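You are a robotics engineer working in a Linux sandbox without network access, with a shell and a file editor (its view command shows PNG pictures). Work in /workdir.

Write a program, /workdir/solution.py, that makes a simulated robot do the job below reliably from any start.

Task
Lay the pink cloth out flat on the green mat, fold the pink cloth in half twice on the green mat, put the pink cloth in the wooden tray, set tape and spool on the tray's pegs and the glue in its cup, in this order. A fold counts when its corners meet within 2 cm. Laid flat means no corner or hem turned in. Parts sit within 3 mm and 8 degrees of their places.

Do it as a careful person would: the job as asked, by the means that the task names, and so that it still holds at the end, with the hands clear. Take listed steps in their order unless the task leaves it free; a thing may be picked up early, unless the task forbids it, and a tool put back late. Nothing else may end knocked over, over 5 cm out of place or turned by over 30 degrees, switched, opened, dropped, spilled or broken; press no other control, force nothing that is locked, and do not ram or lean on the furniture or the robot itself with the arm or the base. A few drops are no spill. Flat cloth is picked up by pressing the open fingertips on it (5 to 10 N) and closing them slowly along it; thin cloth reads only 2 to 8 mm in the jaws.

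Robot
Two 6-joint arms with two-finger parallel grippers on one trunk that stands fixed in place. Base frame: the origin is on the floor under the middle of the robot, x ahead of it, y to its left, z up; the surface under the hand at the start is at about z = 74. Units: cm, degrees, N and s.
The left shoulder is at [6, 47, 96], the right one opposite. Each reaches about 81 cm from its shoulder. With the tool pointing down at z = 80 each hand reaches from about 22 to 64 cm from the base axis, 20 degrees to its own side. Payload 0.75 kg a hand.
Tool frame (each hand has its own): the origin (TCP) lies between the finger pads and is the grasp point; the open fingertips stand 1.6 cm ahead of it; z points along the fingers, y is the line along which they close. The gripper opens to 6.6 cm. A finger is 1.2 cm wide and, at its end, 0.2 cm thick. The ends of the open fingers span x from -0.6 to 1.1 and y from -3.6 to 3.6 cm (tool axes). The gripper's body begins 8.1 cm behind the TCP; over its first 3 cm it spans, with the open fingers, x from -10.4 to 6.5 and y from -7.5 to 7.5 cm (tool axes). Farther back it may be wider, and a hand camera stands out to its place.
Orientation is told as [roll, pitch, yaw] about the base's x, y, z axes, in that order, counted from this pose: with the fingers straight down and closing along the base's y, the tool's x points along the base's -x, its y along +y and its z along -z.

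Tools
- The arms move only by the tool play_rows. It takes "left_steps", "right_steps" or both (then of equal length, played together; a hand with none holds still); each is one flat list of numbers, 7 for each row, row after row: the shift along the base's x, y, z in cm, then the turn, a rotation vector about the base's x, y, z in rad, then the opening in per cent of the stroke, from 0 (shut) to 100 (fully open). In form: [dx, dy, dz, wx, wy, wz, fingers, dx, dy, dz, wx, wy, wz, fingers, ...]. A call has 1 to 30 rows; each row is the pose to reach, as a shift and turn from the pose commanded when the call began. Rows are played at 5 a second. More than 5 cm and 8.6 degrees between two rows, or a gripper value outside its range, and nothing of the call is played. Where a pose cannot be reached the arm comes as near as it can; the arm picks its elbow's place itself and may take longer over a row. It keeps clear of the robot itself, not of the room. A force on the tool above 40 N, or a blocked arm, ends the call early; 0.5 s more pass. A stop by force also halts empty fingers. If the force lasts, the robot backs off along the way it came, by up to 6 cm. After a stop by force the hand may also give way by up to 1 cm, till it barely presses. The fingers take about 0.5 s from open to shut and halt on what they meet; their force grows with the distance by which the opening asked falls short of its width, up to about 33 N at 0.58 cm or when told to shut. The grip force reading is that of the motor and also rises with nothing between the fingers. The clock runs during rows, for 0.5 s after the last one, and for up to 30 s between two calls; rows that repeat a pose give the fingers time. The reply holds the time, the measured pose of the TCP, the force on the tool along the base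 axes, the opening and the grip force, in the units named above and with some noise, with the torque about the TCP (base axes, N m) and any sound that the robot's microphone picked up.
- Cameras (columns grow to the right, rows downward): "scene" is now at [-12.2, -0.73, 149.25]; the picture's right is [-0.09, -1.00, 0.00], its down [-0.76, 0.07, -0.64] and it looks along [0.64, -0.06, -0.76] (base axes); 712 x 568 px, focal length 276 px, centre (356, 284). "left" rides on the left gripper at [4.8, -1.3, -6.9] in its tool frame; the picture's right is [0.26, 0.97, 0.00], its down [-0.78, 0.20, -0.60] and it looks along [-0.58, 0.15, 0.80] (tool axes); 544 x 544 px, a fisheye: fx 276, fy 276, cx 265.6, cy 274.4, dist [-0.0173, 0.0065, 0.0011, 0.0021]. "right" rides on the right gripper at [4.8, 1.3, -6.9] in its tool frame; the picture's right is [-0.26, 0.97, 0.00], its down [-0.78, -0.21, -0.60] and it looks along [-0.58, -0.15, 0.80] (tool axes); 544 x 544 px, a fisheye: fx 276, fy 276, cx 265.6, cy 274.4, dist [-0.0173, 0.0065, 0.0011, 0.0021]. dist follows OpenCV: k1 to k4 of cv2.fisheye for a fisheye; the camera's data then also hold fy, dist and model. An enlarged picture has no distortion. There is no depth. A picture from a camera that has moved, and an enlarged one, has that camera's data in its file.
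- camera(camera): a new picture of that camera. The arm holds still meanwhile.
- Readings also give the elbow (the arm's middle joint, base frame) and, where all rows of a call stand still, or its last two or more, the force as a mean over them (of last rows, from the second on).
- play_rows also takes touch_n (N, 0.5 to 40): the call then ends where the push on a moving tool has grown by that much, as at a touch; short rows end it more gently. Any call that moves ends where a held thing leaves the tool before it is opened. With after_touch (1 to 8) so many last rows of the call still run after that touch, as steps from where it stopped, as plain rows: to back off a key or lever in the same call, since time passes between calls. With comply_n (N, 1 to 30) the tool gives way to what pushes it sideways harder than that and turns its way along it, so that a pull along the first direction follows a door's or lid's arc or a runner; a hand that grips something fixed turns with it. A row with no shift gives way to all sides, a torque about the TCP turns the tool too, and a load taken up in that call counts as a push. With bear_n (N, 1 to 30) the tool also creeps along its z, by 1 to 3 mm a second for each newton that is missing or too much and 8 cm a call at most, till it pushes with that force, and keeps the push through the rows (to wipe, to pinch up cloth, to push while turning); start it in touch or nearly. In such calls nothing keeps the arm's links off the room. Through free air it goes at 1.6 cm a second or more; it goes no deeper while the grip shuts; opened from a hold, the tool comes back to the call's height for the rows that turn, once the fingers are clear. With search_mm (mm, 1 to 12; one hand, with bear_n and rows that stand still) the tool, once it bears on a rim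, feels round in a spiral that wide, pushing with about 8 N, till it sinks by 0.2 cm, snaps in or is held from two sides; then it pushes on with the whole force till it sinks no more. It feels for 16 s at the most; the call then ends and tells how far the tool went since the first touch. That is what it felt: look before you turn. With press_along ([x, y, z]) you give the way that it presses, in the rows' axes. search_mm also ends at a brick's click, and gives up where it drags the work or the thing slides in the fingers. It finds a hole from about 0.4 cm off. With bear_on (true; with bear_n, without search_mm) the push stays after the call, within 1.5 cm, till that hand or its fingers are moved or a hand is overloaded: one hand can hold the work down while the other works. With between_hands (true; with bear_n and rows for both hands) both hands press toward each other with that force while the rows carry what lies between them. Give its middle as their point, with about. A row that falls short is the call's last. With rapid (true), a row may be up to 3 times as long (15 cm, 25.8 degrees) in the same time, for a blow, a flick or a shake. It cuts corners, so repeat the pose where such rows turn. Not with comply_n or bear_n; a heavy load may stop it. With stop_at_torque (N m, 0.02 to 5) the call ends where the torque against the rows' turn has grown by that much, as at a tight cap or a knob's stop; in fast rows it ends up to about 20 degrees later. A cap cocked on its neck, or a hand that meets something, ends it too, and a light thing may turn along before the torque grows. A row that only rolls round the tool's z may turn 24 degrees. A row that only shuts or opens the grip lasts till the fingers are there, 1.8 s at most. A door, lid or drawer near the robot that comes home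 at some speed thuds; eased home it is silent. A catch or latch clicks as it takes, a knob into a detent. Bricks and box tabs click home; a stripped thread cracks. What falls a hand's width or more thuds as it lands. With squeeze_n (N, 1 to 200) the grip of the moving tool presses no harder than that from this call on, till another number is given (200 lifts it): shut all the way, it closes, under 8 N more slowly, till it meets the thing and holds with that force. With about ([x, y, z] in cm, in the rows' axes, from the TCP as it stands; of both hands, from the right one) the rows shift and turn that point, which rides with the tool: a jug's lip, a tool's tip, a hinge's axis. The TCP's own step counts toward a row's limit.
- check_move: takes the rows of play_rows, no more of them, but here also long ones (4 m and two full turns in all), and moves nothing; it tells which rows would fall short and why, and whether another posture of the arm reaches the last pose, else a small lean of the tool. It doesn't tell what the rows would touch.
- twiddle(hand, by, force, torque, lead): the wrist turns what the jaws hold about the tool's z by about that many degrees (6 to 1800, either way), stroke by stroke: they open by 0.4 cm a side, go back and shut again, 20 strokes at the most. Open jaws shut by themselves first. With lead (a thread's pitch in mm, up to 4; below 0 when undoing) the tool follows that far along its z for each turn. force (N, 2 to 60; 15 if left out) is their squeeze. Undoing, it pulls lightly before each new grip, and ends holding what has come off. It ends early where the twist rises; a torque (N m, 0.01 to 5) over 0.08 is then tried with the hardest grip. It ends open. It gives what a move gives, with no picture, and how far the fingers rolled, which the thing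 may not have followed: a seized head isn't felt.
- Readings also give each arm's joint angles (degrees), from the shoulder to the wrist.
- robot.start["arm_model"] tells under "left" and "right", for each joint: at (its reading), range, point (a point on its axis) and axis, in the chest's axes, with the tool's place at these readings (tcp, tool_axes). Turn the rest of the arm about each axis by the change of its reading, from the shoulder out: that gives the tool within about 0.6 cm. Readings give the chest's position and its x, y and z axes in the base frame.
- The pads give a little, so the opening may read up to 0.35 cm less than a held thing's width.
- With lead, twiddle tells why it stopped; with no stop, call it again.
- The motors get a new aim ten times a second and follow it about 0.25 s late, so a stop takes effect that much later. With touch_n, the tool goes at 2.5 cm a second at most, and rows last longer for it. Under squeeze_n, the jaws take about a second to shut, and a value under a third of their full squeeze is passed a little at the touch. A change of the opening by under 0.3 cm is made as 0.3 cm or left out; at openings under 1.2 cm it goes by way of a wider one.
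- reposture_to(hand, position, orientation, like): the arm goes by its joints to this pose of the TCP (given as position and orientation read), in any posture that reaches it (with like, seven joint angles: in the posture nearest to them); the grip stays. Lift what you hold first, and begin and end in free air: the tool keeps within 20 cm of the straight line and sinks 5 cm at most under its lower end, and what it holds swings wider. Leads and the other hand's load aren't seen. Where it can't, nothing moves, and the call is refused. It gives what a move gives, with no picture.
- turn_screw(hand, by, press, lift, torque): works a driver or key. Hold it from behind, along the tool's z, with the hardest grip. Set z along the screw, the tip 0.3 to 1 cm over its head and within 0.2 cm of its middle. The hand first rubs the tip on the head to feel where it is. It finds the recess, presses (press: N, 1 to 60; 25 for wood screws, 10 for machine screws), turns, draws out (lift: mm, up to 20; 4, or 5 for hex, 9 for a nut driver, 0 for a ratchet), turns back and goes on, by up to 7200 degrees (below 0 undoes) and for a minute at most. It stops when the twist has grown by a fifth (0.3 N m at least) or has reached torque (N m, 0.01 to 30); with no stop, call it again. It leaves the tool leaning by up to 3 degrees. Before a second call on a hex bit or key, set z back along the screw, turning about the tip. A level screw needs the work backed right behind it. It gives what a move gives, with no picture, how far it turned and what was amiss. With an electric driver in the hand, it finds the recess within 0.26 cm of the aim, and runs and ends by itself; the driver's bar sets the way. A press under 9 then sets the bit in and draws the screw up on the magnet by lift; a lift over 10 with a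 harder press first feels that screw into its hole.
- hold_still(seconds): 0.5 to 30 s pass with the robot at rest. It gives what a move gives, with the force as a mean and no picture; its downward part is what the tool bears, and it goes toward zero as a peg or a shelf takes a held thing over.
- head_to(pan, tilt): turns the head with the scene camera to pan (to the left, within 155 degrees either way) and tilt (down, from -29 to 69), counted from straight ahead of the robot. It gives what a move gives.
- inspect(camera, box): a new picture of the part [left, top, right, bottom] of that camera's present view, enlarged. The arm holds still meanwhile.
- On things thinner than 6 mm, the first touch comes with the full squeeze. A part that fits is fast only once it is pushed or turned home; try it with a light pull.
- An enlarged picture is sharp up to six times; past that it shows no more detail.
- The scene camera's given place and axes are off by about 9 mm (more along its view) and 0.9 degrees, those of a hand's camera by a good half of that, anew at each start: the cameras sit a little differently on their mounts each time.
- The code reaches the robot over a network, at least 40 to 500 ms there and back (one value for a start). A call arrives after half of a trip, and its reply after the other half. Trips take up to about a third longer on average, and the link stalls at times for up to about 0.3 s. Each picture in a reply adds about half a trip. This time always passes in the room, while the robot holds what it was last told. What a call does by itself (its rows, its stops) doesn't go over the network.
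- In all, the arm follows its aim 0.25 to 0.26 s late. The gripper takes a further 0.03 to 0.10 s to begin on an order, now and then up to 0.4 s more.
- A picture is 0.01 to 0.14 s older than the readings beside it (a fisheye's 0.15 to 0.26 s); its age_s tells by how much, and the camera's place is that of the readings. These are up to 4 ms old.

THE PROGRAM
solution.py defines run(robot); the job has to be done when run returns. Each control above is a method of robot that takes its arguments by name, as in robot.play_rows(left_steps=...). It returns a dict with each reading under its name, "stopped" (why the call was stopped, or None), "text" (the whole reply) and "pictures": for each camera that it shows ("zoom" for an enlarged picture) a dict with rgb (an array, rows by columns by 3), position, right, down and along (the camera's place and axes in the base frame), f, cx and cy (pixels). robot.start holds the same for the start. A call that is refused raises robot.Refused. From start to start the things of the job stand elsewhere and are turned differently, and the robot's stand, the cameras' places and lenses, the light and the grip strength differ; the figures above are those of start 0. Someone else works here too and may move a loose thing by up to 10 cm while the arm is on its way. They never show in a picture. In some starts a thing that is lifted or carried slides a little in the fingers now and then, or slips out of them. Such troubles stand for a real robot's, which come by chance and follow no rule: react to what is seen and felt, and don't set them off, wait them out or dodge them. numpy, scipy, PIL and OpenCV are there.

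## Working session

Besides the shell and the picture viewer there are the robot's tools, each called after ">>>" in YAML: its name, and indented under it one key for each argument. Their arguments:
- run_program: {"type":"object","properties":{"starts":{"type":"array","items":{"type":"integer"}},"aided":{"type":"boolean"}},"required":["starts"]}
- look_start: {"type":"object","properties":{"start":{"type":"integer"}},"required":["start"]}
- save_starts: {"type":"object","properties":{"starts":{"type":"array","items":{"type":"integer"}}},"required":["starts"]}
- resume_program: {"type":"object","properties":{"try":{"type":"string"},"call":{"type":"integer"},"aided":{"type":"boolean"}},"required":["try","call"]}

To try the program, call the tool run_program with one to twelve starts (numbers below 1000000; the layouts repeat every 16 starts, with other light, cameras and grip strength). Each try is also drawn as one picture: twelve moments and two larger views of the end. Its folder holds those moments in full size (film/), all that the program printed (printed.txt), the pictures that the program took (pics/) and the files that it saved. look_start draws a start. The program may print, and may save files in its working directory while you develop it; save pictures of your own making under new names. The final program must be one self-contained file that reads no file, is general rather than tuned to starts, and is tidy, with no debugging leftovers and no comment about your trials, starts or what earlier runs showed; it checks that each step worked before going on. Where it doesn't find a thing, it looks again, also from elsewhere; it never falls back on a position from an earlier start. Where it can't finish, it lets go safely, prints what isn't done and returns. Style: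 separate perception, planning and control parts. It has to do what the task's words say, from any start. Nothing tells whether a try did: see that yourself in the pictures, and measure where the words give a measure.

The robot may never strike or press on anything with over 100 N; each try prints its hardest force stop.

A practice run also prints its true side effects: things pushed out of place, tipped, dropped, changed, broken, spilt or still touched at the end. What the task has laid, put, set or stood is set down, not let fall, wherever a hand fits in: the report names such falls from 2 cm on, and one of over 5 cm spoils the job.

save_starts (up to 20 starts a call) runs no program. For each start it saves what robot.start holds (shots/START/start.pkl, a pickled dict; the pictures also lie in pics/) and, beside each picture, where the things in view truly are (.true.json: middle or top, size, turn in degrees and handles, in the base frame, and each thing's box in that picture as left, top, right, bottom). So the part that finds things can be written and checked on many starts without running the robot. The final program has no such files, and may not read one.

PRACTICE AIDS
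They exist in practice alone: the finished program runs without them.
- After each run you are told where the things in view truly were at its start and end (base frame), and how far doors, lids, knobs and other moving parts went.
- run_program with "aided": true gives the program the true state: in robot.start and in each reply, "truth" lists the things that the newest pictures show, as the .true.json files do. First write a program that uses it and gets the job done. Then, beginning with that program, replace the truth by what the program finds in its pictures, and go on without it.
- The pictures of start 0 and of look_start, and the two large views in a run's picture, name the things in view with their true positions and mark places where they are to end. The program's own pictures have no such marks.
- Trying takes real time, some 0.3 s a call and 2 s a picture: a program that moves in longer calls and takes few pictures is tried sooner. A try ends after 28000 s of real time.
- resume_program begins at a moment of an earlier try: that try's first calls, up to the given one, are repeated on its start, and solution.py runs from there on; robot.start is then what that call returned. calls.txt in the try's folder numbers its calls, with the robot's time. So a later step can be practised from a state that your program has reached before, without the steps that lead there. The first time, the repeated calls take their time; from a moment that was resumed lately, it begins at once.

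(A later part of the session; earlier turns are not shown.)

```bash
cd /workdir; cat src/50_plan.py
```

```text
# ======================================================================== planning: cloth

PINCH_WIDTH = 6.2
ARCH_WIDTH = 2.4                 # the fingers close to this to raise an arch
BLADE_WIDTH = 4.2                # their opening while one of them slips under it
ARCH_BERTH = 5.5                 # from a corner to the arch
ARCH_INSET = 2.2                 # from the edge to the fingertips that raise it
PINCH_BERTH = 8.0                # a pinch that is nearer to a corner may leave it curled
BITE = 2.4                       # from the edge to the fingertips that hold it
AIM_LOOSE = True
TAIL = 2.0                       # from the corner, along the edge, to fingertips that hold it by its faces
LOOSE_TAIL = 3.0                 # the same at the corner of a flap, which may be curled
ASKEW_TAIL = 7.0                 # the same where a diagonal is to be missed, so that the other corners hang apart
LEAN = 45.0


class Nook(NamedTuple):
    """A corner of the cloth and one of its two edges: the way along that edge, and the way inward from it."""
    xy: np.ndarray
    along: np.ndarray
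    inward: np.ndarray

    def point(self, along, depth):
        return self.xy + along * self.along + depth * self.inward


def nook_at(outline, corner, way, distance):
    """The edge that leaves a corner counter-clockwise (1) or clockwise (-1), as it runs at about this distance."""
    edge = np.roll(outline.points, -np.linalg.norm(outline.points - corner.xy, axis=1).argmin(), 0)[::way]
    lengths = np.linalg.norm(edge - corner.xy, axis=1)
    near, far = (edge[np.argmax(lengths > distance + k * PINCH_WIDTH / 2)] for k in (-1, 1))
    along = unit(far - near)
    return Nook(near + along * ((corner.xy - near) @ along), along, toward(bearing(along) + way * 90.0))


def near_nook(sheet, side):
    """The near corner of a rectangle on this hand's side, with its side edge."""
    near, far, edge = (1, 0, 0) if side == "left" else (2, 3, 2)
    return Nook(sheet.corners[near], unit(sheet.corners[far] - sheet.corners[near]), sheet.inwards[edge])


def standing_on(xy, heading, tilt):
    """The place at which the fingertips' lowest edge touches the mat at this point."""
    edge = turn("ZY", [heading, -tilt]) @ TOOL_DOWN @ [0.55 * np.clip(tilt / 6.0, -1.0, 1.0), 0.0, 0.0]
    return Place(at(xy, MAT_Z) - edge, heading, tilt)


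def plan_touch(arm, xy, heading):
    """The most upright place with both fingertips on the mat about this point, or None if it is out of reach."""
    tilt = arm.level_tilt(at(xy, MAT_Z + 3.0), heading)
    if tilt is None or abs(arm.spin(xy, heading)) > Arm.MOST_SPIN:
        return None
    return standing_on(xy, heading, tilt)


class Blade(NamedTuple):
    """A hand that is rolled over to one side, so that its lower finger can slide under the cloth."""
    arm: Arm
    heading: float
    roll: float

    def place(self, xy, height, width):
        """The hand's place with its lower fingertip this high over a point of the mat."""
        place = Place(at(xy, MAT_Z + height), self.heading, 0.0, self.roll)
        R = self.arm.rotation(place)
        return place.moved(R[:, 1] * np.sign(R[2, 1]) * width / 2 + 0.6 * abs(R[2, 0]) * UP)


def blade_toward(arm, way, roll):
    """The blade whose fingers point along this bearing."""
    return Blade(arm, way - math.copysign(90.0, roll), roll)


class Stroke(NamedTuple):
    """The way on which a blade's lower finger crosses the cloth's edge at this point, along a floor at this level."""
    blade: Blade
    edge: np.ndarray
    inward: np.ndarray
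    floor: float

    def crossing_angle(self):
        return wrap(bearing(self.inward) - self.blade.arm.azimuth(self.edge))

    def skim(self):
        """How high the finger is told to be. Pushing straight out from its shoulder, the arm would dig it in."""
        return np.interp(abs(self.crossing_angle()), (40.0, 52.0), (0.35, 0.17))

    def point(self, depth):
        """The way slants so as to run across the arm."""
        slant = math.copysign(np.clip(85.0 - abs(self.crossing_angle()), 0.0, 38.0), self.crossing_angle())
        return self.edge + depth * toward(bearing(self.inward) + slant) / math.cos(math.radians(slant))

    def place(self, depth, height, width):
        return self.blade.place(self.point(depth), self.floor - MAT_Z + height, width)


class Grip(NamedTuple):
    """How a hand takes the cloth: it presses its open fingertips on it at stand, and closes them.

    With no blade that is a pinch. With one it only raises an arch in the edge; the blade then slips
    under the arch and along to the corner, and holds that by its faces, which leaves no crease.
    """
    side: str
    stand: Place
    cost: float = 0.0
    nook: Nook = None
    blade: Blade = None
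    tail: float = TAIL
    exact: bool = False          # whether the hand camera is to guide it to the corner

    def costing(self, more):
        return self._replace(cost=self.cost + more)

    def resembles(self, other):
        return (self.side == other.side and bool(self.blade) == bool(other.blade)
                and norm(self.stand.p - other.stand.p) < 3.5 and self.nook.inward @ other.nook.inward > 0.7)


def cheapest(grips):
    return min(filter(None, grips), key=lambda grip: grip.cost, default=None)


def plan_pinch(room, outline, nook, distance, inset=BITE, swings=(0, 180, 20, -20, 160, -160)):
    """The pinch that closes along a nook's edge, this far from its corner, or None."""
    def fingertips(shift):
        return [nook.point(distance + k * PINCH_WIDTH / 2, shift) for k in (-1, 1)]

    def depth(shift):
        return min(inset, *map(outline.depth, fingertips(shift)))

    arm, shift = room.arm, max(np.arange(1.0, 6.0, 0.1), key=lambda s: depth(s) - 0.1 * s)
    cost = 6.0 * outline.roughness([nook.xy, *fingertips(shift)], 1.0) + 3.0 * max(1.5 - depth(shift), 0.0)
    stands = [plan_touch(arm, nook.point(distance, shift), bearing(nook.inward) + swing) for swing in swings]
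    return cheapest(Grip(arm.side, stand, cost + (abs(stand.tilt) + abs(arm.spin(stand.p, stand.heading)) / 4.0
                                                  + 8.0 * rank) / 40.0, nook)
                    for rank, stand in enumerate(stands) if stand and room.hand_clearance(stand, PINCH_WIDTH) > 0.3)


def plan_bite(room, outline, nook, berth=ARCH_BERTH, tail=TAIL, either_way=False):
    """The grip on a nook's edge by its faces, or None. The hand leans to its own side, unless either way will do."""
    arch = plan_pinch(room, outline, nook, berth, ARCH_INSET, (0, 180, 15, -15, 165, -165))
    if arch is None or outline.depth(nook.point(berth, -3.0)) > -1.5:
        return None
    own, exact = -SIGN[arch.side], tail == TAIL
    tail = next((t for t in np.arange(tail, berth, 0.3) if outline.depth(nook.point(t, BITE)) > 1.3), berth)
    rolls = [own * LEAN, own * (LEAN - 9.0)] + [-own * LEAN, -own * (LEAN - 9.0), own * (LEAN - 15.0)] * either_way
    for swing, roll in itertools.product((0.0, 15.0, -15.0, 30.0, -30.0), rolls):
        blade = blade_toward(room.arm, bearing(nook.inward) + swing, roll)
        mouth, corner = blade.place(nook.point(berth, -2.0), 0.1, BLADE_WIDTH), blade.place(nook.point(tail, BITE), 0.6, 1.0)
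        rising = [corner.moved(9.0 * u * UP)._replace(roll=(1.0 - u) * roll) for u in (0.3, 0.6, 1.0)]
        if (room.arm.can_take(corner, *rising) and room.arm.can_take(mouth)
                and min(room.hand_clearance(place, BLADE_WIDTH) for place in (mouth, corner)) > 0.3):
            return arch._replace(blade=blade, tail=tail, exact=exact).costing(abs(swing) / 30.0 + (LEAN - abs(roll)) / 20.0)
    return None


def leaning_apart(grip, berth):
    """The grip for a narrow strip, where the hands must lean apart; that makes the fingertips creep inward."""
    return grip._replace(stand=standing_on(grip.nook.point(berth, ARCH_INSET - 0.6), bearing(grip.nook.inward), 33.0))


def corner_grips(room, outline, corner, tail, cost):
    """The best grip by the faces and the best pinch on each edge of a loose corner; a pinch may catch other layers."""
    def bite(way, berth):
        grip = plan_bite(room, outline, nook_at(outline, corner, way, berth), berth, tail, either_way=True)
        return grip and grip.costing(0.2 * (berth - ARCH_BERTH))

    def pinch(way, berth):
        grip = plan_pinch(room, outline, nook_at(outline, corner, way, berth), berth)
        return grip and grip.costing(4.0 + 0.5 * (PINCH_BERTH - berth))

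    grips = [cheapest(bite(way, berth) for berth in {max(ARCH_BERTH, tail), ASKEW_TAIL}) for way in (1, -1)]
    grips += [cheapest(pinch(way, berth) for berth in (PINCH_BERTH, PINCH_BERTH - 2.0)) for way in (1, -1)]
    return [grip.costing(cost + max(corner.angle - 95.0, 0.0) / 20.0) for grip in grips if grip]


def heap_grips(room, outline, preferred):
    """Grips on a heap; smooth flaps that stand out cost least, as do those in the preferred direction."""
    def cost(corner):
        offset = corner.xy - outline.middle
        return max(corner.angle - 70.0, 0.0) / 40.0 - 0.1 * norm(offset) - 0.2 * offset @ preferred

    corners = sorted(outline.corners(150.0), key=cost)[:5] or [outline.farthest(lambda p: -p[:, 0])]
    return [grip for corner in corners for grip in corner_grips(room, outline, corner, LOOSE_TAIL, cost(corner))]


def far_tip(outline, held):
    return outline.farthest(lambda p: np.linalg.norm(p - held, axis=1))


def tip_grips(room, outline, held, tail):
    """Grips on the corners of a trail that lie farthest from where it was held."""
    tip = far_tip(outline, held)
    corners = [tip] + [corner for corner in outline.corners() if norm(corner.xy - tip.xy) > 3.0]
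    shortfalls = [norm(tip.xy - held) - norm(corner.xy - held) for corner in corners]
    return [grip for corner, short in zip(corners, shortfalls) if short < 4.0
            for grip in corner_grips(room, outline, corner, tail, 0.6 * short)]


def trailing_grips(room, outline, held, other):
    """Grips on the corners of a cloth laid down from two points; best is a neighbour of the corner still held."""
    along = unit(other - held)
    deepest = np.abs(cross2(along, outline.points - held)).max()
    grips = []
    for corner in outline.corners(155.0):
        offset = corner.xy - held
        depth, beyond = abs(cross2(along, offset)), max(norm(offset) - CLOTH, 0.0)
        if norm(offset) > 17.0 and depth > 0.6 * deepest:
            cost = 0.2 * (offset @ along) + 0.6 * (deepest - depth) + 1.2 * beyond
            grips += corner_grips(room, outline, corner, ASKEW_TAIL if beyond > 2.0 else LOOSE_TAIL, cost)
    return grips or tip_grips(room, outline, held, LOOSE_TAIL)


def open_ends(outline):
    """The hems that are likely to be whole ends, each with the bearing that it faces.

    The far end is where the hands let go last; unless the cloth is nearly open, its edge is a crease.
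    """
    ends = [(wrap(bearing(hem.second.xy - hem.first.xy) - 90.0), hem) for hem in find_hems(outline) if hem.doubt < 11.0]
    return [(facing, hem) for facing, hem in ends if abs(facing) > 60.0 or outline.area > 0.85 * CLOTH ** 2]


def arms_clear(rooms, grips):
    """Whether each of two hands keeps clear of the other one and of its forearm."""
    return all(norm((other.stand.p - u * own.stand.p - (1.0 - u) * rooms[own.side].arm.shoulder)[:2]) > 10.5 + 10.0 * u
               for own, other in (grips, grips[::-1]) for u in np.linspace(0.5, 1.0, 6))


def end_grips(rooms, outline, misses):
    """A pair of grips on the side hems at one end of the cloth, or None; best is the near end, taken by its faces.

    After a miss the spot changes, and after two the kind of grip or the end.
    """
    options = []
    for facing, hem in open_ends(outline):
        corners = [(hem.first, -1), (hem.second, 1)][::1 if abs(facing) > 60.0 else -1]
        awkward = np.interp(abs(facing), (20.0, 90.0, 160.0), (2.5, 5.0, 0.0))
        bites, pinches = [], []
        for side, (corner, way) in zip(SIDES, corners):
            berth = max(ARCH_BERTH, 1.4 * corner.cut + 3.3) + 1.4 * (misses % 2)
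            bites.append(plan_bite(rooms[side], outline, nook_at(outline, corner, way, berth), berth))
            berth = max(PINCH_BERTH, berth)
            pinches.append(plan_pinch(rooms[side], outline, nook_at(outline, corner, way, berth), berth))
        options += [(hem.doubt + awkward + extra + sum(grip.cost for grip in grips), grips)
                    for extra, grips in ((0.0, bites), (6.0, pinches)) if all(grips) and arms_clear(rooms, grips)]
    options.sort(key=lambda option: option[0])
    return options[misses // 2][1] if misses // 2 < len(options) else None


def room_on_mat(mat, handy, half_size):
    """The middle, nearest to a handy point, for a thing that is to lie well within the mat."""
    room = MAT_HALF - 2.5 - np.asarray(half_size)
    return mat.to_base(np.clip(mat.to_local(handy), -room, room))


def sideways_place(side, p, heading, phase):
    """A hand that leans to its own side, and is turned about its fingers by phase, its top going forward."""
    R = turn("ZYX", [heading, 0.0, -SIGN[side] * LEAN]) @ TOOL_DOWN @ turn("z", -SIGN[side] * phase)
    heading, pitch, roll = Rotation.from_matrix(R @ TOOL_DOWN).as_euler("ZYX", degrees=True)
    return Place(p, heading, -pitch, roll)
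```

```bash
cd /workdir; cat src/20_cloth_vision.py; cat dev/f1.py; cat dev/hooks.py; cat dev/r14.py; cat dev/build.sh
```

```text
# ======================================================================== perception: cloth

CLOTH_Z = MAT_Z + 0.3


class Corner(NamedTuple):
    xy: np.ndarray
    inward: np.ndarray
    angle: float
    cut: float = 0.0             # how far beyond the outline it lies, where its tip is turned under


def cloth_mask(rgb):
    return cv2.morphologyEx(colour_mask(rgb, (156, 3), 45, 70), cv2.MORPH_OPEN, disc(3))


def wrinkle_map(top):
    """From 0 where the cloth's shade is even to 1 at wrinkles and at the edges of layers; NaN off the cloth."""
    inside = cv2.erode(cloth_mask(top.rgb), disc(7)).astype(np.float32)
    shade = np.log(top.rgb[..., 1:].mean(2, dtype=np.float32) + 10.0)
    shade = cv2.GaussianBlur(shade * inside, (0, 0), 2.0) / np.maximum(cv2.GaussianBlur(inside, (0, 0), 2.0), 1e-3)
    return np.where(inside > 0, np.clip((np.hypot(*np.gradient(shade, top.cell)) - 0.05) / 0.12, 0.0, 1.0), np.nan)


class Outline:
    """The cloth's silhouette on the table, as evenly spaced points, counter-clockwise."""
    PITCH = 0.2

    def __init__(self, points, top):
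        self.top, self.wrinkles = top, None
        if cv2.contourArea(points.astype(np.float32), oriented=True) < 0:
            points = points[::-1]
        loop = np.vstack([points, points[:1]])
        run = np.r_[0.0, np.cumsum(np.linalg.norm(np.diff(loop, axis=0), axis=1))]
        steps = np.arange(0.0, run[-1], self.PITCH)
        self.points = np.c_[np.interp(steps, run, loop[:, 0]), np.interp(steps, run, loop[:, 1])]
        self.area = cv2.contourArea(self.points.astype(np.float32))
        self.middle = cv2.minAreaRect(self.points.astype(np.float32))[0] * np.ones(2)

    def depth(self, xy):
        """How far inside the outline a point lies; below zero outside."""
        return cv2.pointPolygonTest(self.points.astype(np.float32), (float(xy[0]), float(xy[1])), True)

    def roughness(self, points, margin):
        """The share of wrinkled cloth between these points and within a margin round them."""
        if self.wrinkles is None:
            self.wrinkles = wrinkle_map(self.top)
        ring = np.array([margin * toward(angle) for angle in range(0, 360, 45)])
        hull = cv2.convexHull(self.top.to_pixels(np.vstack([point + ring for point in points])).astype(np.int32))
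        values = self.wrinkles[cv2.fillConvexPoly(np.zeros(self.wrinkles.shape, np.uint8), hull, 1) > 0]
        return float(np.nanmean(values)) if np.isfinite(values).any() else 1.0

    def legs(self, length):
        k = int(length / self.PITCH)
        return np.roll(self.points, -k, 0) - self.points, np.roll(self.points, k, 0) - self.points

    def angles(self, length):
        ahead, behind = self.legs(length)
        return np.degrees(np.arctan2(cross2(ahead, behind), (ahead * behind).sum(1))) % 360.0

    def corner_at(self, index):
        ahead = self.legs(3.5)[0][index]
        angle = self.angles(3.5)[index]
        return Corner(self.points[index], toward(bearing(ahead) + angle / 2), angle)

    def corners(self, widest=135.0):
        angles = (self.angles(1.2) + self.angles(2.6)) / 2
        least = np.min([np.roll(angles, k) for k in range(-10, 11)], 0)
        return [self.corner_at(i) for i in np.nonzero((angles == least) & (angles < widest))[0]]

    def blunt_corners(self):
        """Corners whose tip is missing; each is put where its two long edges would meet."""
        polygon = cv2.approxPolyDP(cv2.convexHull(self.points.astype(np.float32)), 0.8, True)[:, 0].astype(float)
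        edges = [(a, b) for a, b in zip(polygon, np.roll(polygon, -1, 0)) if norm(b - a) > 11.0]
        corners = []
        for (before, end), (start, after) in zip(edges, edges[1:] + edges[:1]):
            ahead, behind = unit(after - start), unit(before - end)
            xy = crossing((start, ahead), (end, behind), end)
            if 1.0 < -self.depth(xy) < 5.5 and cross2(ahead, behind) > 0.85:
                corners.append(Corner(xy, unit(ahead + behind), math.degrees(math.acos(ahead @ behind)), -self.depth(xy)))
        return corners

    def farthest(self, score):
        """The corner at the point with the highest score."""
        return self.corner_at(int(np.argmax(score(self.points))))

    def overhang(self, xy, back, outward):
        """How far a held corner stands out from the fingertips at this point, backward and outward; None if unseen."""
        behind, beside = ((self.points - xy) @ np.array([back, outward]).T).T
        hem = (behind > 0.0) & (behind < 7.0) & (np.abs(beside + 0.2) < 0.7)
        corner = (behind > 0.0) & (behind < 7.0) & (np.abs(beside) < 4.5)
        return np.array([behind[hem].max(), beside[corner].max()]) if hem.any() else None

    def is_packet(self):
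        """Whether it has about the area and the size of the cloth folded twice."""
        radius = cv2.minEnclosingCircle(self.points.astype(np.float32))[1]
        return 0.18 < self.area / CLOTH ** 2 < 0.29 and radius < 0.4 * CLOTH

    def holds(self, other, margin):
        """Whether nearly all of another outline lies within this one, but for a margin."""
        return np.mean([self.depth(point) < -margin for point in other.points[::5]]) < 0.15


def find_cloth(view, centre, half, z=CLOTH_Z):
    top = TopView(view, centre, half, z)
    contour = largest_contour(cloth_mask(top.rgb))
    if contour is None or cv2.contourArea(contour) * top.cell ** 2 < 40.0:
        return None
    return Outline(top.to_base(cv2.approxPolyDP(contour, 1.0, True)[:, 0]), top)


class Hem(NamedTuple):
    """Two corners that look like the ends of one hem; the cloth lies to the left of the way between them."""
    first: Corner
    second: Corner
    doubt: float


def find_hems(outline):
    hems = []
    for first, second in itertools.permutations(outline.corners() + outline.blunt_corners(), 2):
        chord = second.xy - first.xy
        outside = cross2(outline.points - first.xy, unit(chord)).max()
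        slants = (wrap(bearing(first.inward) - bearing(chord) - 45.0),
                  wrap(bearing(second.inward) - bearing(chord) - 135.0))
        inside = -outline.depth(first.xy + chord / 2)
        if CLOTH - 11.0 < norm(chord) < CLOTH + 2.5 and max(outside, inside) < 4.5 and max(np.abs(slants)) < 45.0:
            doubt = (abs(norm(chord) - CLOTH) + outside + max(inside, 0.0) + sum(np.abs(slants)) / 15.0
                     + sum(abs(corner.angle - 90.0) / 15.0 + 0.8 * corner.cut for corner in (first, second)))
            hems.append(Hem(first, second, doubt))
    return sorted(hems, key=lambda hem: hem.doubt)


def hem_line(hem):
    """A point on a hem near its start, and the hem's direction; the corners themselves may be curled."""
    n = len(hem)
    if n < 40:
        return None
    return np.median(hem[12:min(45, n // 2)], 0), unit(hem[-n // 4:-n // 10].mean(0) - hem[n // 10:n // 4].mean(0))


def crossing(first, second, default):
    if first is None or second is None or abs(cross2(first[1], second[1])) < 0.5:
        return default
    return first[0] + first[1] * cross2(second[0] - first[0], second[1]) / cross2(first[1], second[1])


class Sheet:
    """An outline taken as a rectangle: its corners are far left, near left, near right and far right."""
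    DIAGONALS = np.array([[1, 1], [-1, 1], [-1, -1], [1, -1]])

    def __init__(self, outline, frame):
        self.outline = outline
        local = frame.to_local(outline.points)
        ends = np.array([np.argmax(local @ way) for way in self.DIAGONALS])
        hems = np.split(np.roll(outline.points, -ends[0], 0), (ends[1:] - ends[0]) % len(local))
        self.corners = np.array([crossing(hem_line(hems[k - 1][::-1]), hem_line(hems[k]), outline.points[ends[k]])
                                 for k in range(4)])
        chords = np.roll(self.corners, -1, 0) - self.corners
        self.middles = self.corners + chords / 2                  # left, near, right, far
        self.inwards = np.array([toward(bearing(chord) + 90.0) for chord in chords])
        self.sides = np.linalg.norm(chords, axis=1)
        self.diagonals = np.linalg.norm(self.corners[:2] - self.corners[2:], axis=1)
        self.chamfers = np.array([-outline.depth(corner) for corner in self.corners])
        self.dents = np.array([((hem[15:-15] - middle) @ inward).max(initial=0.0)
                               for hem, middle, inward in zip(hems, self.middles, self.inwards)])
        self.extent = np.abs(local).max()
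        self.cover = outline.area / CLOTH ** 2

    def flaw_as_open(self):
        """The worst departure from an open, flat cloth; up to 1 is good."""
        return max((1.0 - self.cover) / 0.05, (CLOTH - self.sides.min()) / 1.3, self.dents.max() / 1.3,
                   (CLOTH * math.sqrt(2) - self.diagonals.min()) / 1.8, self.chamfers.max() / 1.4)

    def flaw_as_folded(self, folds):
        """The worst departure from a cloth folded this often; a layer that misses its mate makes a side longer."""
        long = (self.sides > self.sides.mean()) & (folds == 1)
        excess = self.sides - np.where(long, CLOTH + 0.1, CLOTH / 2 - 0.4)
        return max(excess.max() / 1.0, -excess.min() / 1.8, abs(self.diagonals[0] - self.diagonals[1]) / 2.5,
                   self.dents.max() / 1.5, self.chamfers.max() / 1.8, abs(self.cover * 2 ** folds - 1.0) / 0.09)


# ======================================================================== perception: cloth, from a hand

def near_cloth_mask(rgb):
    """The cloth in a hand camera's picture, where it may be washed out to white and tints the dark fingers."""
    red, green, blue = cv2.split(cv2.GaussianBlur(rgb.astype(np.float32), (0, 0), 1.0))
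    pink = (red - green > 12.0) & (blue - green > -0.2 * (red - green)) & (red > 60.0)
    bright = np.percentile(red[pink], 75) if pink.any() else 255.0
    mask = (pink & (red > 0.58 * bright)) | ((red > 200.0) & (blue > 210.0) & (green < blue + 8.0))
    return cv2.morphologyEx(mask.astype(np.uint8), cv2.MORPH_OPEN, disc(5))


class Patch:
    """A piece of a plane in a hand camera's picture, to be scanned forward; two-part ways are level."""
    CELL = 0.05

    def __init__(self, view, origin, forward, rows, sideways, columns):
        self.rows, self.columns = np.arange(*rows, self.CELL), np.arange(*columns, self.CELL)
        points = origin + self.rows[:, None, None] * np.r_[forward, 0.0][:3] + self.columns[:, None] * np.r_[sideways, 0.0][:3]
        self.light = view.sample(cv2.GaussianBlur(view.rgb, (0, 0), 1.0).max(2), points)
        self.cloth = view.sample(near_cloth_mask(view.rgb), points) > 0

    def first(self, mask):
        """For each column, how far forward the mask begins."""
        return self.rows[np.where(mask.any(0), mask.argmax(0), -1)]


def find_mouth(view, edge, inward):
    """The point of the cloth's edge, near this one, that stands off the floor the most, as told by its shadow."""
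    along = toward(bearing(inward) + 90.0)
    patch = Patch(view, edge, inward, (-1.0, 3.0), along, (-3.1, 3.1))
    if patch.cloth.mean() > 0.95:
        return edge[:2] - inward
    depths = patch.first(patch.cloth)
    dark = patch.light < 0.55 * np.percentile(patch.light[~patch.cloth], 70)
    shade = (dark & (np.abs(depths - patch.rows[:, None] - 0.5) < 0.5)).sum(0) * patch.CELL
    shade = np.convolve(shade, np.ones(25) / 25, "same") * np.exp(-(patch.columns / 3.5) ** 2)
    aside = np.clip(patch.columns[shade.argmax()], -2.5, 2.5) if shade.max() > 0.1 else 0.0
    return edge[:2] + aside * along + min(np.percentile(depths[np.abs(patch.columns - aside) < 2.0], 20), 2.2) * inward


class Bite(NamedTuple):
    """How the cloth lies on the lower finger: how far it covers that, and how far it goes on to the corner."""
    cover: float
    tail: float


def find_bite(view, tip, R, nook):
    face = Patch(view, tip, -R[:, 2], (0.1, 4.0), R[:, 0], (-0.3, 0.3))
    beside = Patch(view, tip + 0.2 * UP, -nook.along, (0.5, 9.0), nook.inward, (0.0, 1.0))
    return Bite(float(np.median(face.first(~face.cloth))), float(np.percentile(beside.first(~beside.cloth), 70)))


def find_corner(view, expected, ahead, outward):
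    """Where a corner of the lying cloth is, whose edges face these ways; an edge that is not seen is as expected."""
    corner = np.array(expected)
    for way, other, stretch in ((ahead, outward, (1.5, 5.0)), (outward, ahead, (1.0, 3.0))):
        patch = Patch(view, at(expected, CLOTH_Z), -way, (-3.5, 3.5), -other, stretch)
        short = np.median(patch.first(patch.cloth))
        corner -= short * way * (abs(short) < 3.0)
    return corner
_LIMIT = 760
_ZOOM = True
_VARY = dict(AIM_LOOSE=(True, False))
def run(robot):
    rig = Rig(robot)
    rig.calibrate()
    try:
        while True:
            fold_and_stow(rig, [1, 2, 3, 4])
            print("CLOTH DONE")
            if _S["t"] > _LIMIT - 200: break
            S = Stower(rig); S.fetch(S.look())
    except (SystemError, Spoilt, Trouble) as t:
        print("gave up cloth", repr(t))
np.set_printoptions(precision=2, suppress=True, linewidth=250)
def _tc():
    t = _truth("pink cloth"); return t and np.array(t["own_corners"]) + at(_S.get("shift", np.zeros(2)), -74.3)
def _g(g): return (g.side, "B%+d/%d" % (g.blade.roll, g.blade.heading) if g.blade else "P", g.stand.p[:2], round(g.stand.heading), round(g.stand.tilt), round(float(g.cost), 1))
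_wrap(ClothHands, "take", lambda r, w, o, grips, *a, **k: print("  take", [_g(g) for g in grips], "->", r, [w.rig.width(s) for s in SIDES]))
def _stretched(r, p, middle, height, most):
    x = ""
    if isinstance(p, LeaningPair):
        x = _save("hang", cv2.resize(p.rig.scene_view([at(middle + [i, j], k) for i in (-5, 8) for j in (-22, 22) for k in (80, 114)]).rgb, None, fx=.6, fy=.6, interpolation=cv2.INTER_AREA)); c = _tc()
        if c is not None: x += " corner-tips " + str([(lambda d: d[np.linalg.norm(d, axis=1).argmin()].round(1).tolist())(c - p.rig.tips(s) + [0, 0, 74.3]) for s in SIDES])
    print("   stretched %.1f -> %.1f" % (_S["span"], p.span), x, [p.rig.width(s) for s in SIDES])
_wrap(Pair, "stretch", _stretched, lambda p, *a: _S.update(span=p.span))
def _stage(w, *a, _n=""):
    if _S["t"] > globals().get("_LIMIT", 1e9) and _n in ("find_diagonal", "lay_from_end"): raise SystemError("time")
    print("STAGE", _n, [w.rig.width(s) for s in SIDES])
for _c, _ns in ((Spreader, "find_diagonal trail find_end lay_from_end"), (Folder, "fold_once turn_strip take_crease_end turn_over"), (Stower, "take_packet draw_in fetch"), (Setter, "run")):
    for _n in _ns.split(): _wrap(_c, _n, None, lambda w, *a, _n=_n: _stage(w, _n=_n))
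_wrap(globals(), "open_ends", lambda r, o, *a: print("   hems", [(round(wrap(bearing(h.second.xy - h.first.xy) - 90.0)), round(float(h.doubt), 1)) for h in find_hems(o)[:4]]))
def _shape(s): return "cover %.3f sides %s diag %s dents %s cham %s ext %.1f mid %s" % (s.cover, s.sides, s.diagonals, s.dents, s.chamfers, s.extent, s.corners.mean(0))
def _flat_after(r, w, s):
    c = _tc(); x = ""
    if c is not None:
< truncated lines 280-314 >
...p(Room, "grasp", lambda r, room, part, foot: print("  grasp", part.name, r, "clear %.2f" % room.hand_clearance(r, grasp_opening(part))))
_wrap(Setter, "pick", lambda r, w, *a: print("  picked", w.rig.width("right"), r))
_wrap(Setter, "insert", lambda r, w, *a: print("  inserted", r))
_wrap(Rig, "sink", lambda r, rig, side, *a, **k: print("     sink", r, rig.tips(side) - rig.aim[side].p, rig.reply[side + "_wrist_force"], rig.width(side)))
def _hand_pic(rig, sides, name):
    if not globals().get("_HANDPICS"): return ""
    keep = _S.get("truth")
    names = [_save(name + "_" + s[0], cv2.resize(View(rig.robot.camera(camera=s)["pictures"][s]).rgb[130:490, 90:450], (300, 300), interpolation=cv2.INTER_AREA)) for s in sides]
    _S["truth"] = keep
    return names
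def _st(rig, sides): return [(s[0], rig.tips(s), np.array(rig.reply[s + "_wrist_force"])) for s in sides]
import random as _random
_rnd = _random.Random(int(_START) + 1000)
def _vary(w, *a):
    if globals().get("_VARY"):
        g = globals(); g.update({k: _rnd.choice(v) for k, v in _VARY.items()})
_wrap(ClothHands, "look", None, _vary)
def _low(rig, side):
    p, R = rig.pose(side); return (p + R @ TIPS - R[:, 1] * np.sign(R[2, 1]) * rig.width(side) / 2 - 0.6 * abs(R[2, 0]) * UP) - [0, 0, MAT_Z]
def _crop(view, centre, marks, name, text="", size=260):
    im = view.rgb.copy(); cs, _ = cv2.findContours(near_cloth_mask(view.rgb), cv2.RETR_LIST, cv2.CHAIN_APPROX_NONE); cv2.drawContours(im, cs, -1, (255, 255, 0), 1)
    for p, col in marks: cv2.circle(im, view.pixels(p).round().astype(int).tolist(), 3, col, -1)
    u = view.pixels(centre); im = cv2.getRectSubPix(im, (size, size), (float(u[0]), float(u[1]))); cv2.putText(im, text, (2, size - 6), 0, .5, (0, 0, 255), 2)
    return _save(name, im)
_wrap(globals(), "find_mouth", lambda r, view, edge, inward: print("     mouth", _crop(view, edge, [(edge, (0, 0, 255)), (at(r, edge[2]), (0, 255, 255))], "mouth"), "aside %.1f depth %.1f" % ((r - edge[:2]) @ toward(bearing(inward) + 90.0), (r - edge[:2]) @ inward)))
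_wrap(globals(), "find_bite", lambda r, view, tip, R, nook: _S.update(bitepic=_crop(view, tip - at(nook.along, 0), [(tip, (0, 0, 255)), (tip - r.cover * R[:, 2], (0, 255, 255)), (tip + at(-r.tail * nook.along + .5 * nook.inward, .2), (0, 255, 0))], "bite", "c%.1f t%.1f" % r, 340)))
def _bite_after(r, w, grip):
    c = _tc(); tip = w.rig.lower_tip(grip.side) - [0, 0, 74.3]; x = ""
    if c is not None: d = c[np.linalg.norm(c - tip, axis=1).argmin()] - tip; x = "true tail %.1f out %.1f z %.1f" % (-d[:2] @ grip.nook.along, -d[:2] @ grip.nook.inward, d[2] + tip[2])
    print("     bite", grip.side, _S.get("bitepic"), "cover %.1f tail %.1f" % r, x, "tipz %.2f" % (tip[2] + .1), "want", grip.tail)
_wrap(ClothHands, "see_bite", _bite_after)
_wrap(ClothHands, "slide_in", lambda r, w, strokes: print("     slid", [(s[0], round(k.crossing_angle()), _low(w.rig, s) - at(k.point(BITE - 0.3), k.floor - MAT_Z)) for s, k in strokes.items()]), None)
_wrap(ClothHands, "slip_under", lambda r, w, g: globals().get("_VARY") and print("     vary", {k: globals()[k] for k in globals().get("_VARY", {})}))
def _corner_after(r, view, e, ahead, outward):
    c = _tc(); t = None if c is None else c[np.linalg.norm(c - at(r, 0), axis=1).argmin()]
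    print("   corner", _crop(view, at(e, CLOTH_Z), [(at(e, CLOTH_Z), (0, 0, 255)), (at(r, CLOTH_Z), (0, 255, 255))], "corner", "", 340), "moved", r - e, "err", t is not None and r - t[:2])
_wrap(globals(), "find_corner", _corner_after)
def _lying(rig, text):
    if not globals().get("_LYING"): return
    v = rig.table_view(np.array([58.0, -3.0]), (12.0, 23.0), 4.0); c = _tc()
    print("  LYING", text, _save(text, v.rgb), c is not None and c[np.argsort(-c[:, 1])].round(1).tolist())
_wrap(Rig, "untangle", None, lambda rig, side: print("UNTANGLE", side, rig.reply[side + "_joint angles"], rig.tips(side)))
_wrap(ClothHands, "scoop", lambda r, w, *a: print("  scooped", w.rig.width("right")))
def _clear_after(r, rig, paths, *a, **k):
    for s in paths:
        if not r and k.get("settle") and norm(rig.tips(s) - paths[s][-1].p) > 2.5: print("     SHORT", s, paths[s][-1].p, rig.tips(s), rig.reply[s + "_joint angles"])
    if "right" in paths and rig.tray is not None:
        room = rig.room("right"); room.posts = room.posts[:-2]
        c = min(room.hand_clearance(p, rig.opening["right"]) for p in paths["right"])
        if c < 0.3: print("     TIGHT %.1f" % c, [p.p for p in paths["right"]][-2:])
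_wrap(Rig, "follow", _clear_after)
def _held(rig, text, save=False):
    if "order" not in _S: return
    v = rig.table_view(np.array([46.0, -4.0]), (21.0, 22.0), 14.0)
    c = _tc()
    if c is None: return
    c = c[_S["order"]]; tips = [rig.tips(s) - [0, 0, 74.3] for s in SIDES]
    strip = norm(tips[0] - tips[1]) < 22
    rel = [c[0] - tips[0], c[1] - tips[0]] if strip else [c[1] - tips[0], c[2] - tips[1]]
    far = [c[3], c[2]] if strip else [c[0], c[3]]
    print("  HELD", text, _save(text, v.rgb) if save else "", "corner-tips", *[r.round(1) for r in rel], "tips", *[t.round(1) for t in tips], "far", *[f.round(1) for f in far], [rig.width(s) for s in SIDES])
_wrap(Folder, "overhangs", lambda r, w, *a: (print("  overhangs", r), _held(w.rig, "shut", True)))
_wrap(LeaningPair, "set_down", lambda r, p, goal, *steps: not steps and (print("   goal", goal, p.heading, p.span), _held(p.rig, "down")))
_wrap(Outline, "depth", lambda r, o, xy: __import__("sys")._getframe(2).f_code.co_name == "check_layers" and print("  layers depth", r))
def _count_takes(r, w, *a, **k):
    _S["takes"] = _S.get("takes", []) + [r]
    if len(_S["takes"]) == 3 and not any(_S["takes"]): raise SystemError("no take works")
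_wrap(ClothHands, "take", _count_takes)
_ZOOM = True
_HANDPICS = True
def run(robot):
    q = open("/workdir/dev/queue").read().strip().split("\n"); open("/workdir/dev/queue", "w").write("\n".join(q[1:]))
    src, cmd = q[0].split(" ", 1)
    rig = _restore(robot, src); print(q[0], _time.strftime("%H:%M:%S"))
    exec(cmd, globals(), dict(rig=rig, F=Folder(rig), S=Stower(rig)))
    print(_time.strftime("%H:%M:%S"))

def G(**k): globals().update(k)

def order(w):
    sh = Sheet(w.look(), w.rig.mat); c = _tc()[:, :2]
    if sh.cover > 0.6: _S["order"] = [int(np.argmin(np.linalg.norm(c - p, axis=1))) for p in sh.corners]
    else:
        m = [re.search(r"\[\[.*\]\]", l).group(0) for l in last_flat()]
        c = np.array(eval(m[-1]))[:, :2]; c = c - c.mean(0)
        _S["order"] = [int(np.argmax(c @ w)) for w in Sheet.DIAGONALS]

import re
def last_flat(run="119"):
    L = open("/workdir/runs/%s_start%s/log.txt" % (run, _START)).read().split("\n")
    k = [i for i, l in enumerate(L) if "flat? True" in l][0]
    return [l for l in L[:k] if " look " in l][-1:]

def fold2(F): order(F); F.attempt(F.fold_again, 1); F.checked(2)
def stow(S):
    order(S); S.turn_packet(Sheet(S.look(), S.rig.mat)); S.rig.survey(); p = Sheet(S.look(), S.rig.mat); p.flaw_as_folded(2)
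    S.take_packet(p); S.draw_into(S.rig.tray); S.put_down(); S.is_stowed(3.0)

def arch(F, width=2.4, force=6.0, inset=2.4, berth=5.5, tilt=33.0, wait=0, again=0):
    rig = F.rig; order(F); sheet = Sheet(F.look(), rig.mat)
    grips = [plan_bite(rig.room(side), sheet.outline, near_nook(sheet, side)) for side in SIDES]
    grips = [grip._replace(stand=standing_on(grip.nook.point(berth, inset), bearing(grip.nook.inward), tilt)) for grip in grips]
    F.hover(sheet.outline, {grip.side: grip.stand for grip in grips}, PINCH_WIDTH)
    rig.follow({grip.side: [grip.stand.moved(0.5 * UP)] for grip in grips}, speed=1.2, settle=1)
    rig.gather(SIDES, force, width); _held(rig, "arched", True)
    if width < 2.0: rig.fingers(SIDES, 2.6)
    strokes = {}
    for grip in grips:
        edge = grip.nook.point((rig.tips(grip.side)[:2] - grip.nook.xy) @ grip.nook.along, 0.3)
        strokes[grip.side] = Stroke(grip.blade, edge, grip.nook.inward, rig.level_at(edge))
    rig.follow({side: [rig.place(side).moved(4.0 * UP), stroke.place(-3.0, 5.0, 0.0)._replace(roll=stroke.blade.roll / 5)] for side, stroke in strokes.items()}, speed=1.5)
    rig.follow({side: [stroke.place(depth, height, BLADE_WIDTH) for depth, height in ((-3.5, 2.5), (-2.0, 0.8))] for side, stroke in strokes.items()}, opening=BLADE_WIDTH, speed=2.0, settle=2)
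    _held(rig, "mouth")
    _save("mouth", View(rig.robot.camera(camera="left")["pictures"]["left"]).rgb[20:470, 170:395])

def snap(rig, text):
    v = rig.table_view(rig.tray.to_base([0.0, 16.0]), (15.0, 30.0), 6.0); c = _tc()
    d = np.linalg.norm(c[:, None] - c, axis=2).max()
    print("  SNAP", text, _save(text, v.rgb), "gap %.1f" % d, (c - np.median(c, 0)).round(1).tolist(), rig.width("right"), rig.tips("right"))

def draw(S, roll, high=7.0, gap=2.0, out=((-9.25, 2.8), (-10.75, 6.3), (-10.75, 13.0)), low=1.3, y0=-7.25, heading=0.0):
    rig, side, tray = S.rig, "right", S.rig.tray
    def place(x, y, z): return Place(at(tray.to_base([x, y]), z), tray.yaw + heading, 0.0, roll)
    high = MAT_Z + high
    snap(rig, "taken")
    rig.go(side, rig.place(side).at_height(high), place(1.0, 25.0, high), speed=2.0); snap(rig, "up")
    rig.go(side, place(1.0, 13.0, high), place(1.0, -0.25, TRAY_Z + 4.8), speed=2.0); snap(rig, "over")
    rig.go(side, place(1.0, y0, TRAY_Z + low), speed=1.5, settle=1); snap(rig, "low")
    rig.fingers([side], gap); snap(rig, "open")
    rig.go(side, *[place(1.0, y, TRAY_Z + z) for y, z in out], speed=1.0)
    S.put_down(); snap(rig, "done")

def exp_scoop(S, roll=30.0, **k):
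    p = Sheet(S.look(), S.rig.mat); snap(S.rig, "start")
    S.scoop(p.outline, p.edge_middle(2), p.inwards[2], roll, 2.9); draw(S, roll, **k)

def exp_arch(S, width=2.4, roll=30.0, **k):
    rig = S.rig; p = Sheet(S.look(), rig.mat); snap(rig, "start")
    nook = Nook(p.corners[2], unit(p.corners[3] - p.corners[2]), p.inwards[2]); half = p.sides[2] / 2
    grip = plan_bite(rig.room("right"), p.outline, nook, half, half); print(_g(grip))
    S.take(p.outline, [grip], width); draw(S, roll, **k)

def exp_cross(S, inset=1.6, **k):
    rig = S.rig; p = Sheet(S.look(), rig.mat); snap(rig, "start")
    stand = plan_touch(rig.arms["right"], p.edge_middle(2) + inset * p.inwards[2], bearing(p.inwards[2]) - 90.0); print(stand)
    S.take(p.outline, [Grip("right", stand)]); draw(S, 0.0, **k)

def exp_open(S, berth=5.5, width=2.4, pinch=False, inset=None, roll=30.0, **k):
    rig = S.rig; p = Sheet(S.look(), rig.mat); snap(rig, "start")
    nook = Nook(p.corners[1], unit(p.corners[2] - p.corners[1]), p.inwards[1])
    if inset: G(ARCH_INSET=inset)
    grip = plan_pinch(rig.room("right"), p.outline, nook, berth) if pinch else plan_bite(rig.room("right"), p.outline, nook, berth, berth, True); print(_g(grip))
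    S.take(p.outline, [grip], width); snap(rig, "took")
    mid, start = p.corners.mean(0), rig.place("right"); b = bearing(start.p[:2] - mid) % 360.0
    turning = 90.0 - bearing(p.inwards[1])
    rig.go("right", start.at_height(MAT_Z + 4.0), *[Place(at(mid + (7.0 + 3 * u) * toward(b + u * (265.0 - b)), MAT_Z + 5.0), start.heading + u * turning, 0.0, start.roll) for u in (0.25, 0.5, 0.75, 1.0)], speed=1.5)
    draw(S, 0.0 if pinch else math.copysign(roll, start.roll), heading=round((start.heading + turning) / 90.0) * 90.0, **k)

def exp_corner(S, depth=2.8, high=5.0, far=False):
    rig, side = S.rig, "right"; rig.survey(); p = Sheet(S.look(), rig.mat); snap(rig, "start"); tray = rig.tray
    mid = p.corners.mean(0); way = bearing(mid - p.corners[2])
    S.take(p.outline, [Grip(side, plan_touch(rig.arms[side], p.corners[2] + depth * toward(way), way))]); snap(rig, "took")
    def place(x, y, z, h): return Place(at(tray.to_base([x, y]), MAT_Z + z), tray.yaw + h)
    arc = [Place(at(mid - r * toward(way + a), MAT_Z + high), way + a * 0.8) for a, r in ((15, 11.0), (35, 13.0), (55, 16.0))]
    rig.go(side, *arc, speed=1.5); snap(rig, "arc")
    if far:
        rig.go(side, place(-3, 12, high, 95), place(-4, -2, high, 92), speed=1.5); snap(rig, "over")
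        rig.go(side, place(-2, -5.5, high, 100), place(4, -6.5, high - 1, 125), place(6.8, -6.8, 1.8, 135), speed=1.2, settle=1)
    else:
        rig.go(side, place(6, 14, high, 105), place(7, -2, high, 95), speed=1.5); snap(rig, "over")
        rig.go(side, place(4, -5.5, high, 81), place(-4, -6.5, high - 1, 55), place(-6.8, -6.8, 1.8, 45), speed=1.2, settle=1)
    snap(rig, "low"); rig.fingers([side], 4.5); rig.go(side, rig.place(side).moved(7.0 * UP), speed=1.5)
    S.put_down(); snap(rig, "done"); S.is_stowed(3.0)

def exp_stretch(rig):
    pair = Pair(rig); mid = np.array([32.0, 0.0]); z = CLOTH + 1.0
    def show(text, pic=False):
        n = _save("hang", rig.scene_view([at(mid + [i, j], k) for i in (-5, 8) for j in (-25, 25) for k in (85, 114)]).rgb) if pic else ""
        print(text, n, "span %.1f" % norm(rig.tips("left") - rig.tips("right")), [rig.reply[s + "_wrist_force"] for s in SIDES], [rig.width(s) for s in SIDES])
    def to(span, **k):
        pair.span = span; p = pair.places(mid, z)
        return rig.follow({s: [p[s]] for s in SIDES}, may_stop=True, **k)
    show("start", True)
    for touch in (4.0, 6.0, 9.0):
        to(21.0, speed=2.0); show("slack")
        r = to(44.0, speed=0.5, touch_n=touch); show("touch %s" % touch, True)
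        if not all(rig.holds(s) for s in SIDES): return
    top = norm(rig.tips("left") - rig.tips("right"))
    to(top - 7.0, speed=2.0); to(top - 6.0, speed=1.0, settle=2); show("slack")
    for k in range(8):
        rig.play({s: [[0, SIGN[s] * d, 0, 0, 0, 0, 0] for d in (0.25, 0.5, 0.5, 0.5)] for s in SIDES}); show("step %d" % k)
        if max(abs(rig.reply[s + "_wrist_force"][1]) for s in SIDES) > 16: break

def exp_stretch2(rig):
    pair = Pair(rig); mid = np.array([32.0, 0.0]); z = CLOTH + 1.0
    def span(): return norm(rig.tips("left") - rig.tips("right"))
    def show(text, pic=False):
        n = _save("hang", rig.scene_view([at(mid + [i, j], k) for i in (-5, 8) for j in (-25, 25) for k in (85, 114)]).rgb) if pic else ""
        print(text, n, "span %.1f" % span(), [rig.reply[s + "_wrist_force"] for s in SIDES], [rig.width(s) for s in SIDES])
    def to(span, **k):
        pair.span = span; p = pair.places(mid, z)
        return rig.follow({s: [p[s]] for s in SIDES}, may_stop=True, **k)
    for touch in (5.0, 8.0):
        to(20.0, speed=2.0); to(21.5, speed=0.4); show("slack")
        r = to(40.0, speed=0.5, touch_n=touch); show("touch %s" % touch, True)
        if not all(rig.holds(s) for s in SIDES): return
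    to(20.0, speed=2.0); to(21.5, speed=0.4); show("slack")
    for k in range(12):
        rig.play({s: [[0, SIGN[s] * d, 0, 0, 0, 0, 0] for d in (0.3, 0.6, 0.6)] for s in SIDES}); show("step %d" % k)
        if max(abs(rig.reply[s + "_wrist_force"][1]) for s in SIDES) > 24: break
    show("end", True)
#!/bin/bash
cd /workdir; cat src/*.py dev/$1.py dev/harness.py > solution.py; python3 -m py_compile solution.py; python3 -m pyflakes solution.py 2>/dev/null | head
```

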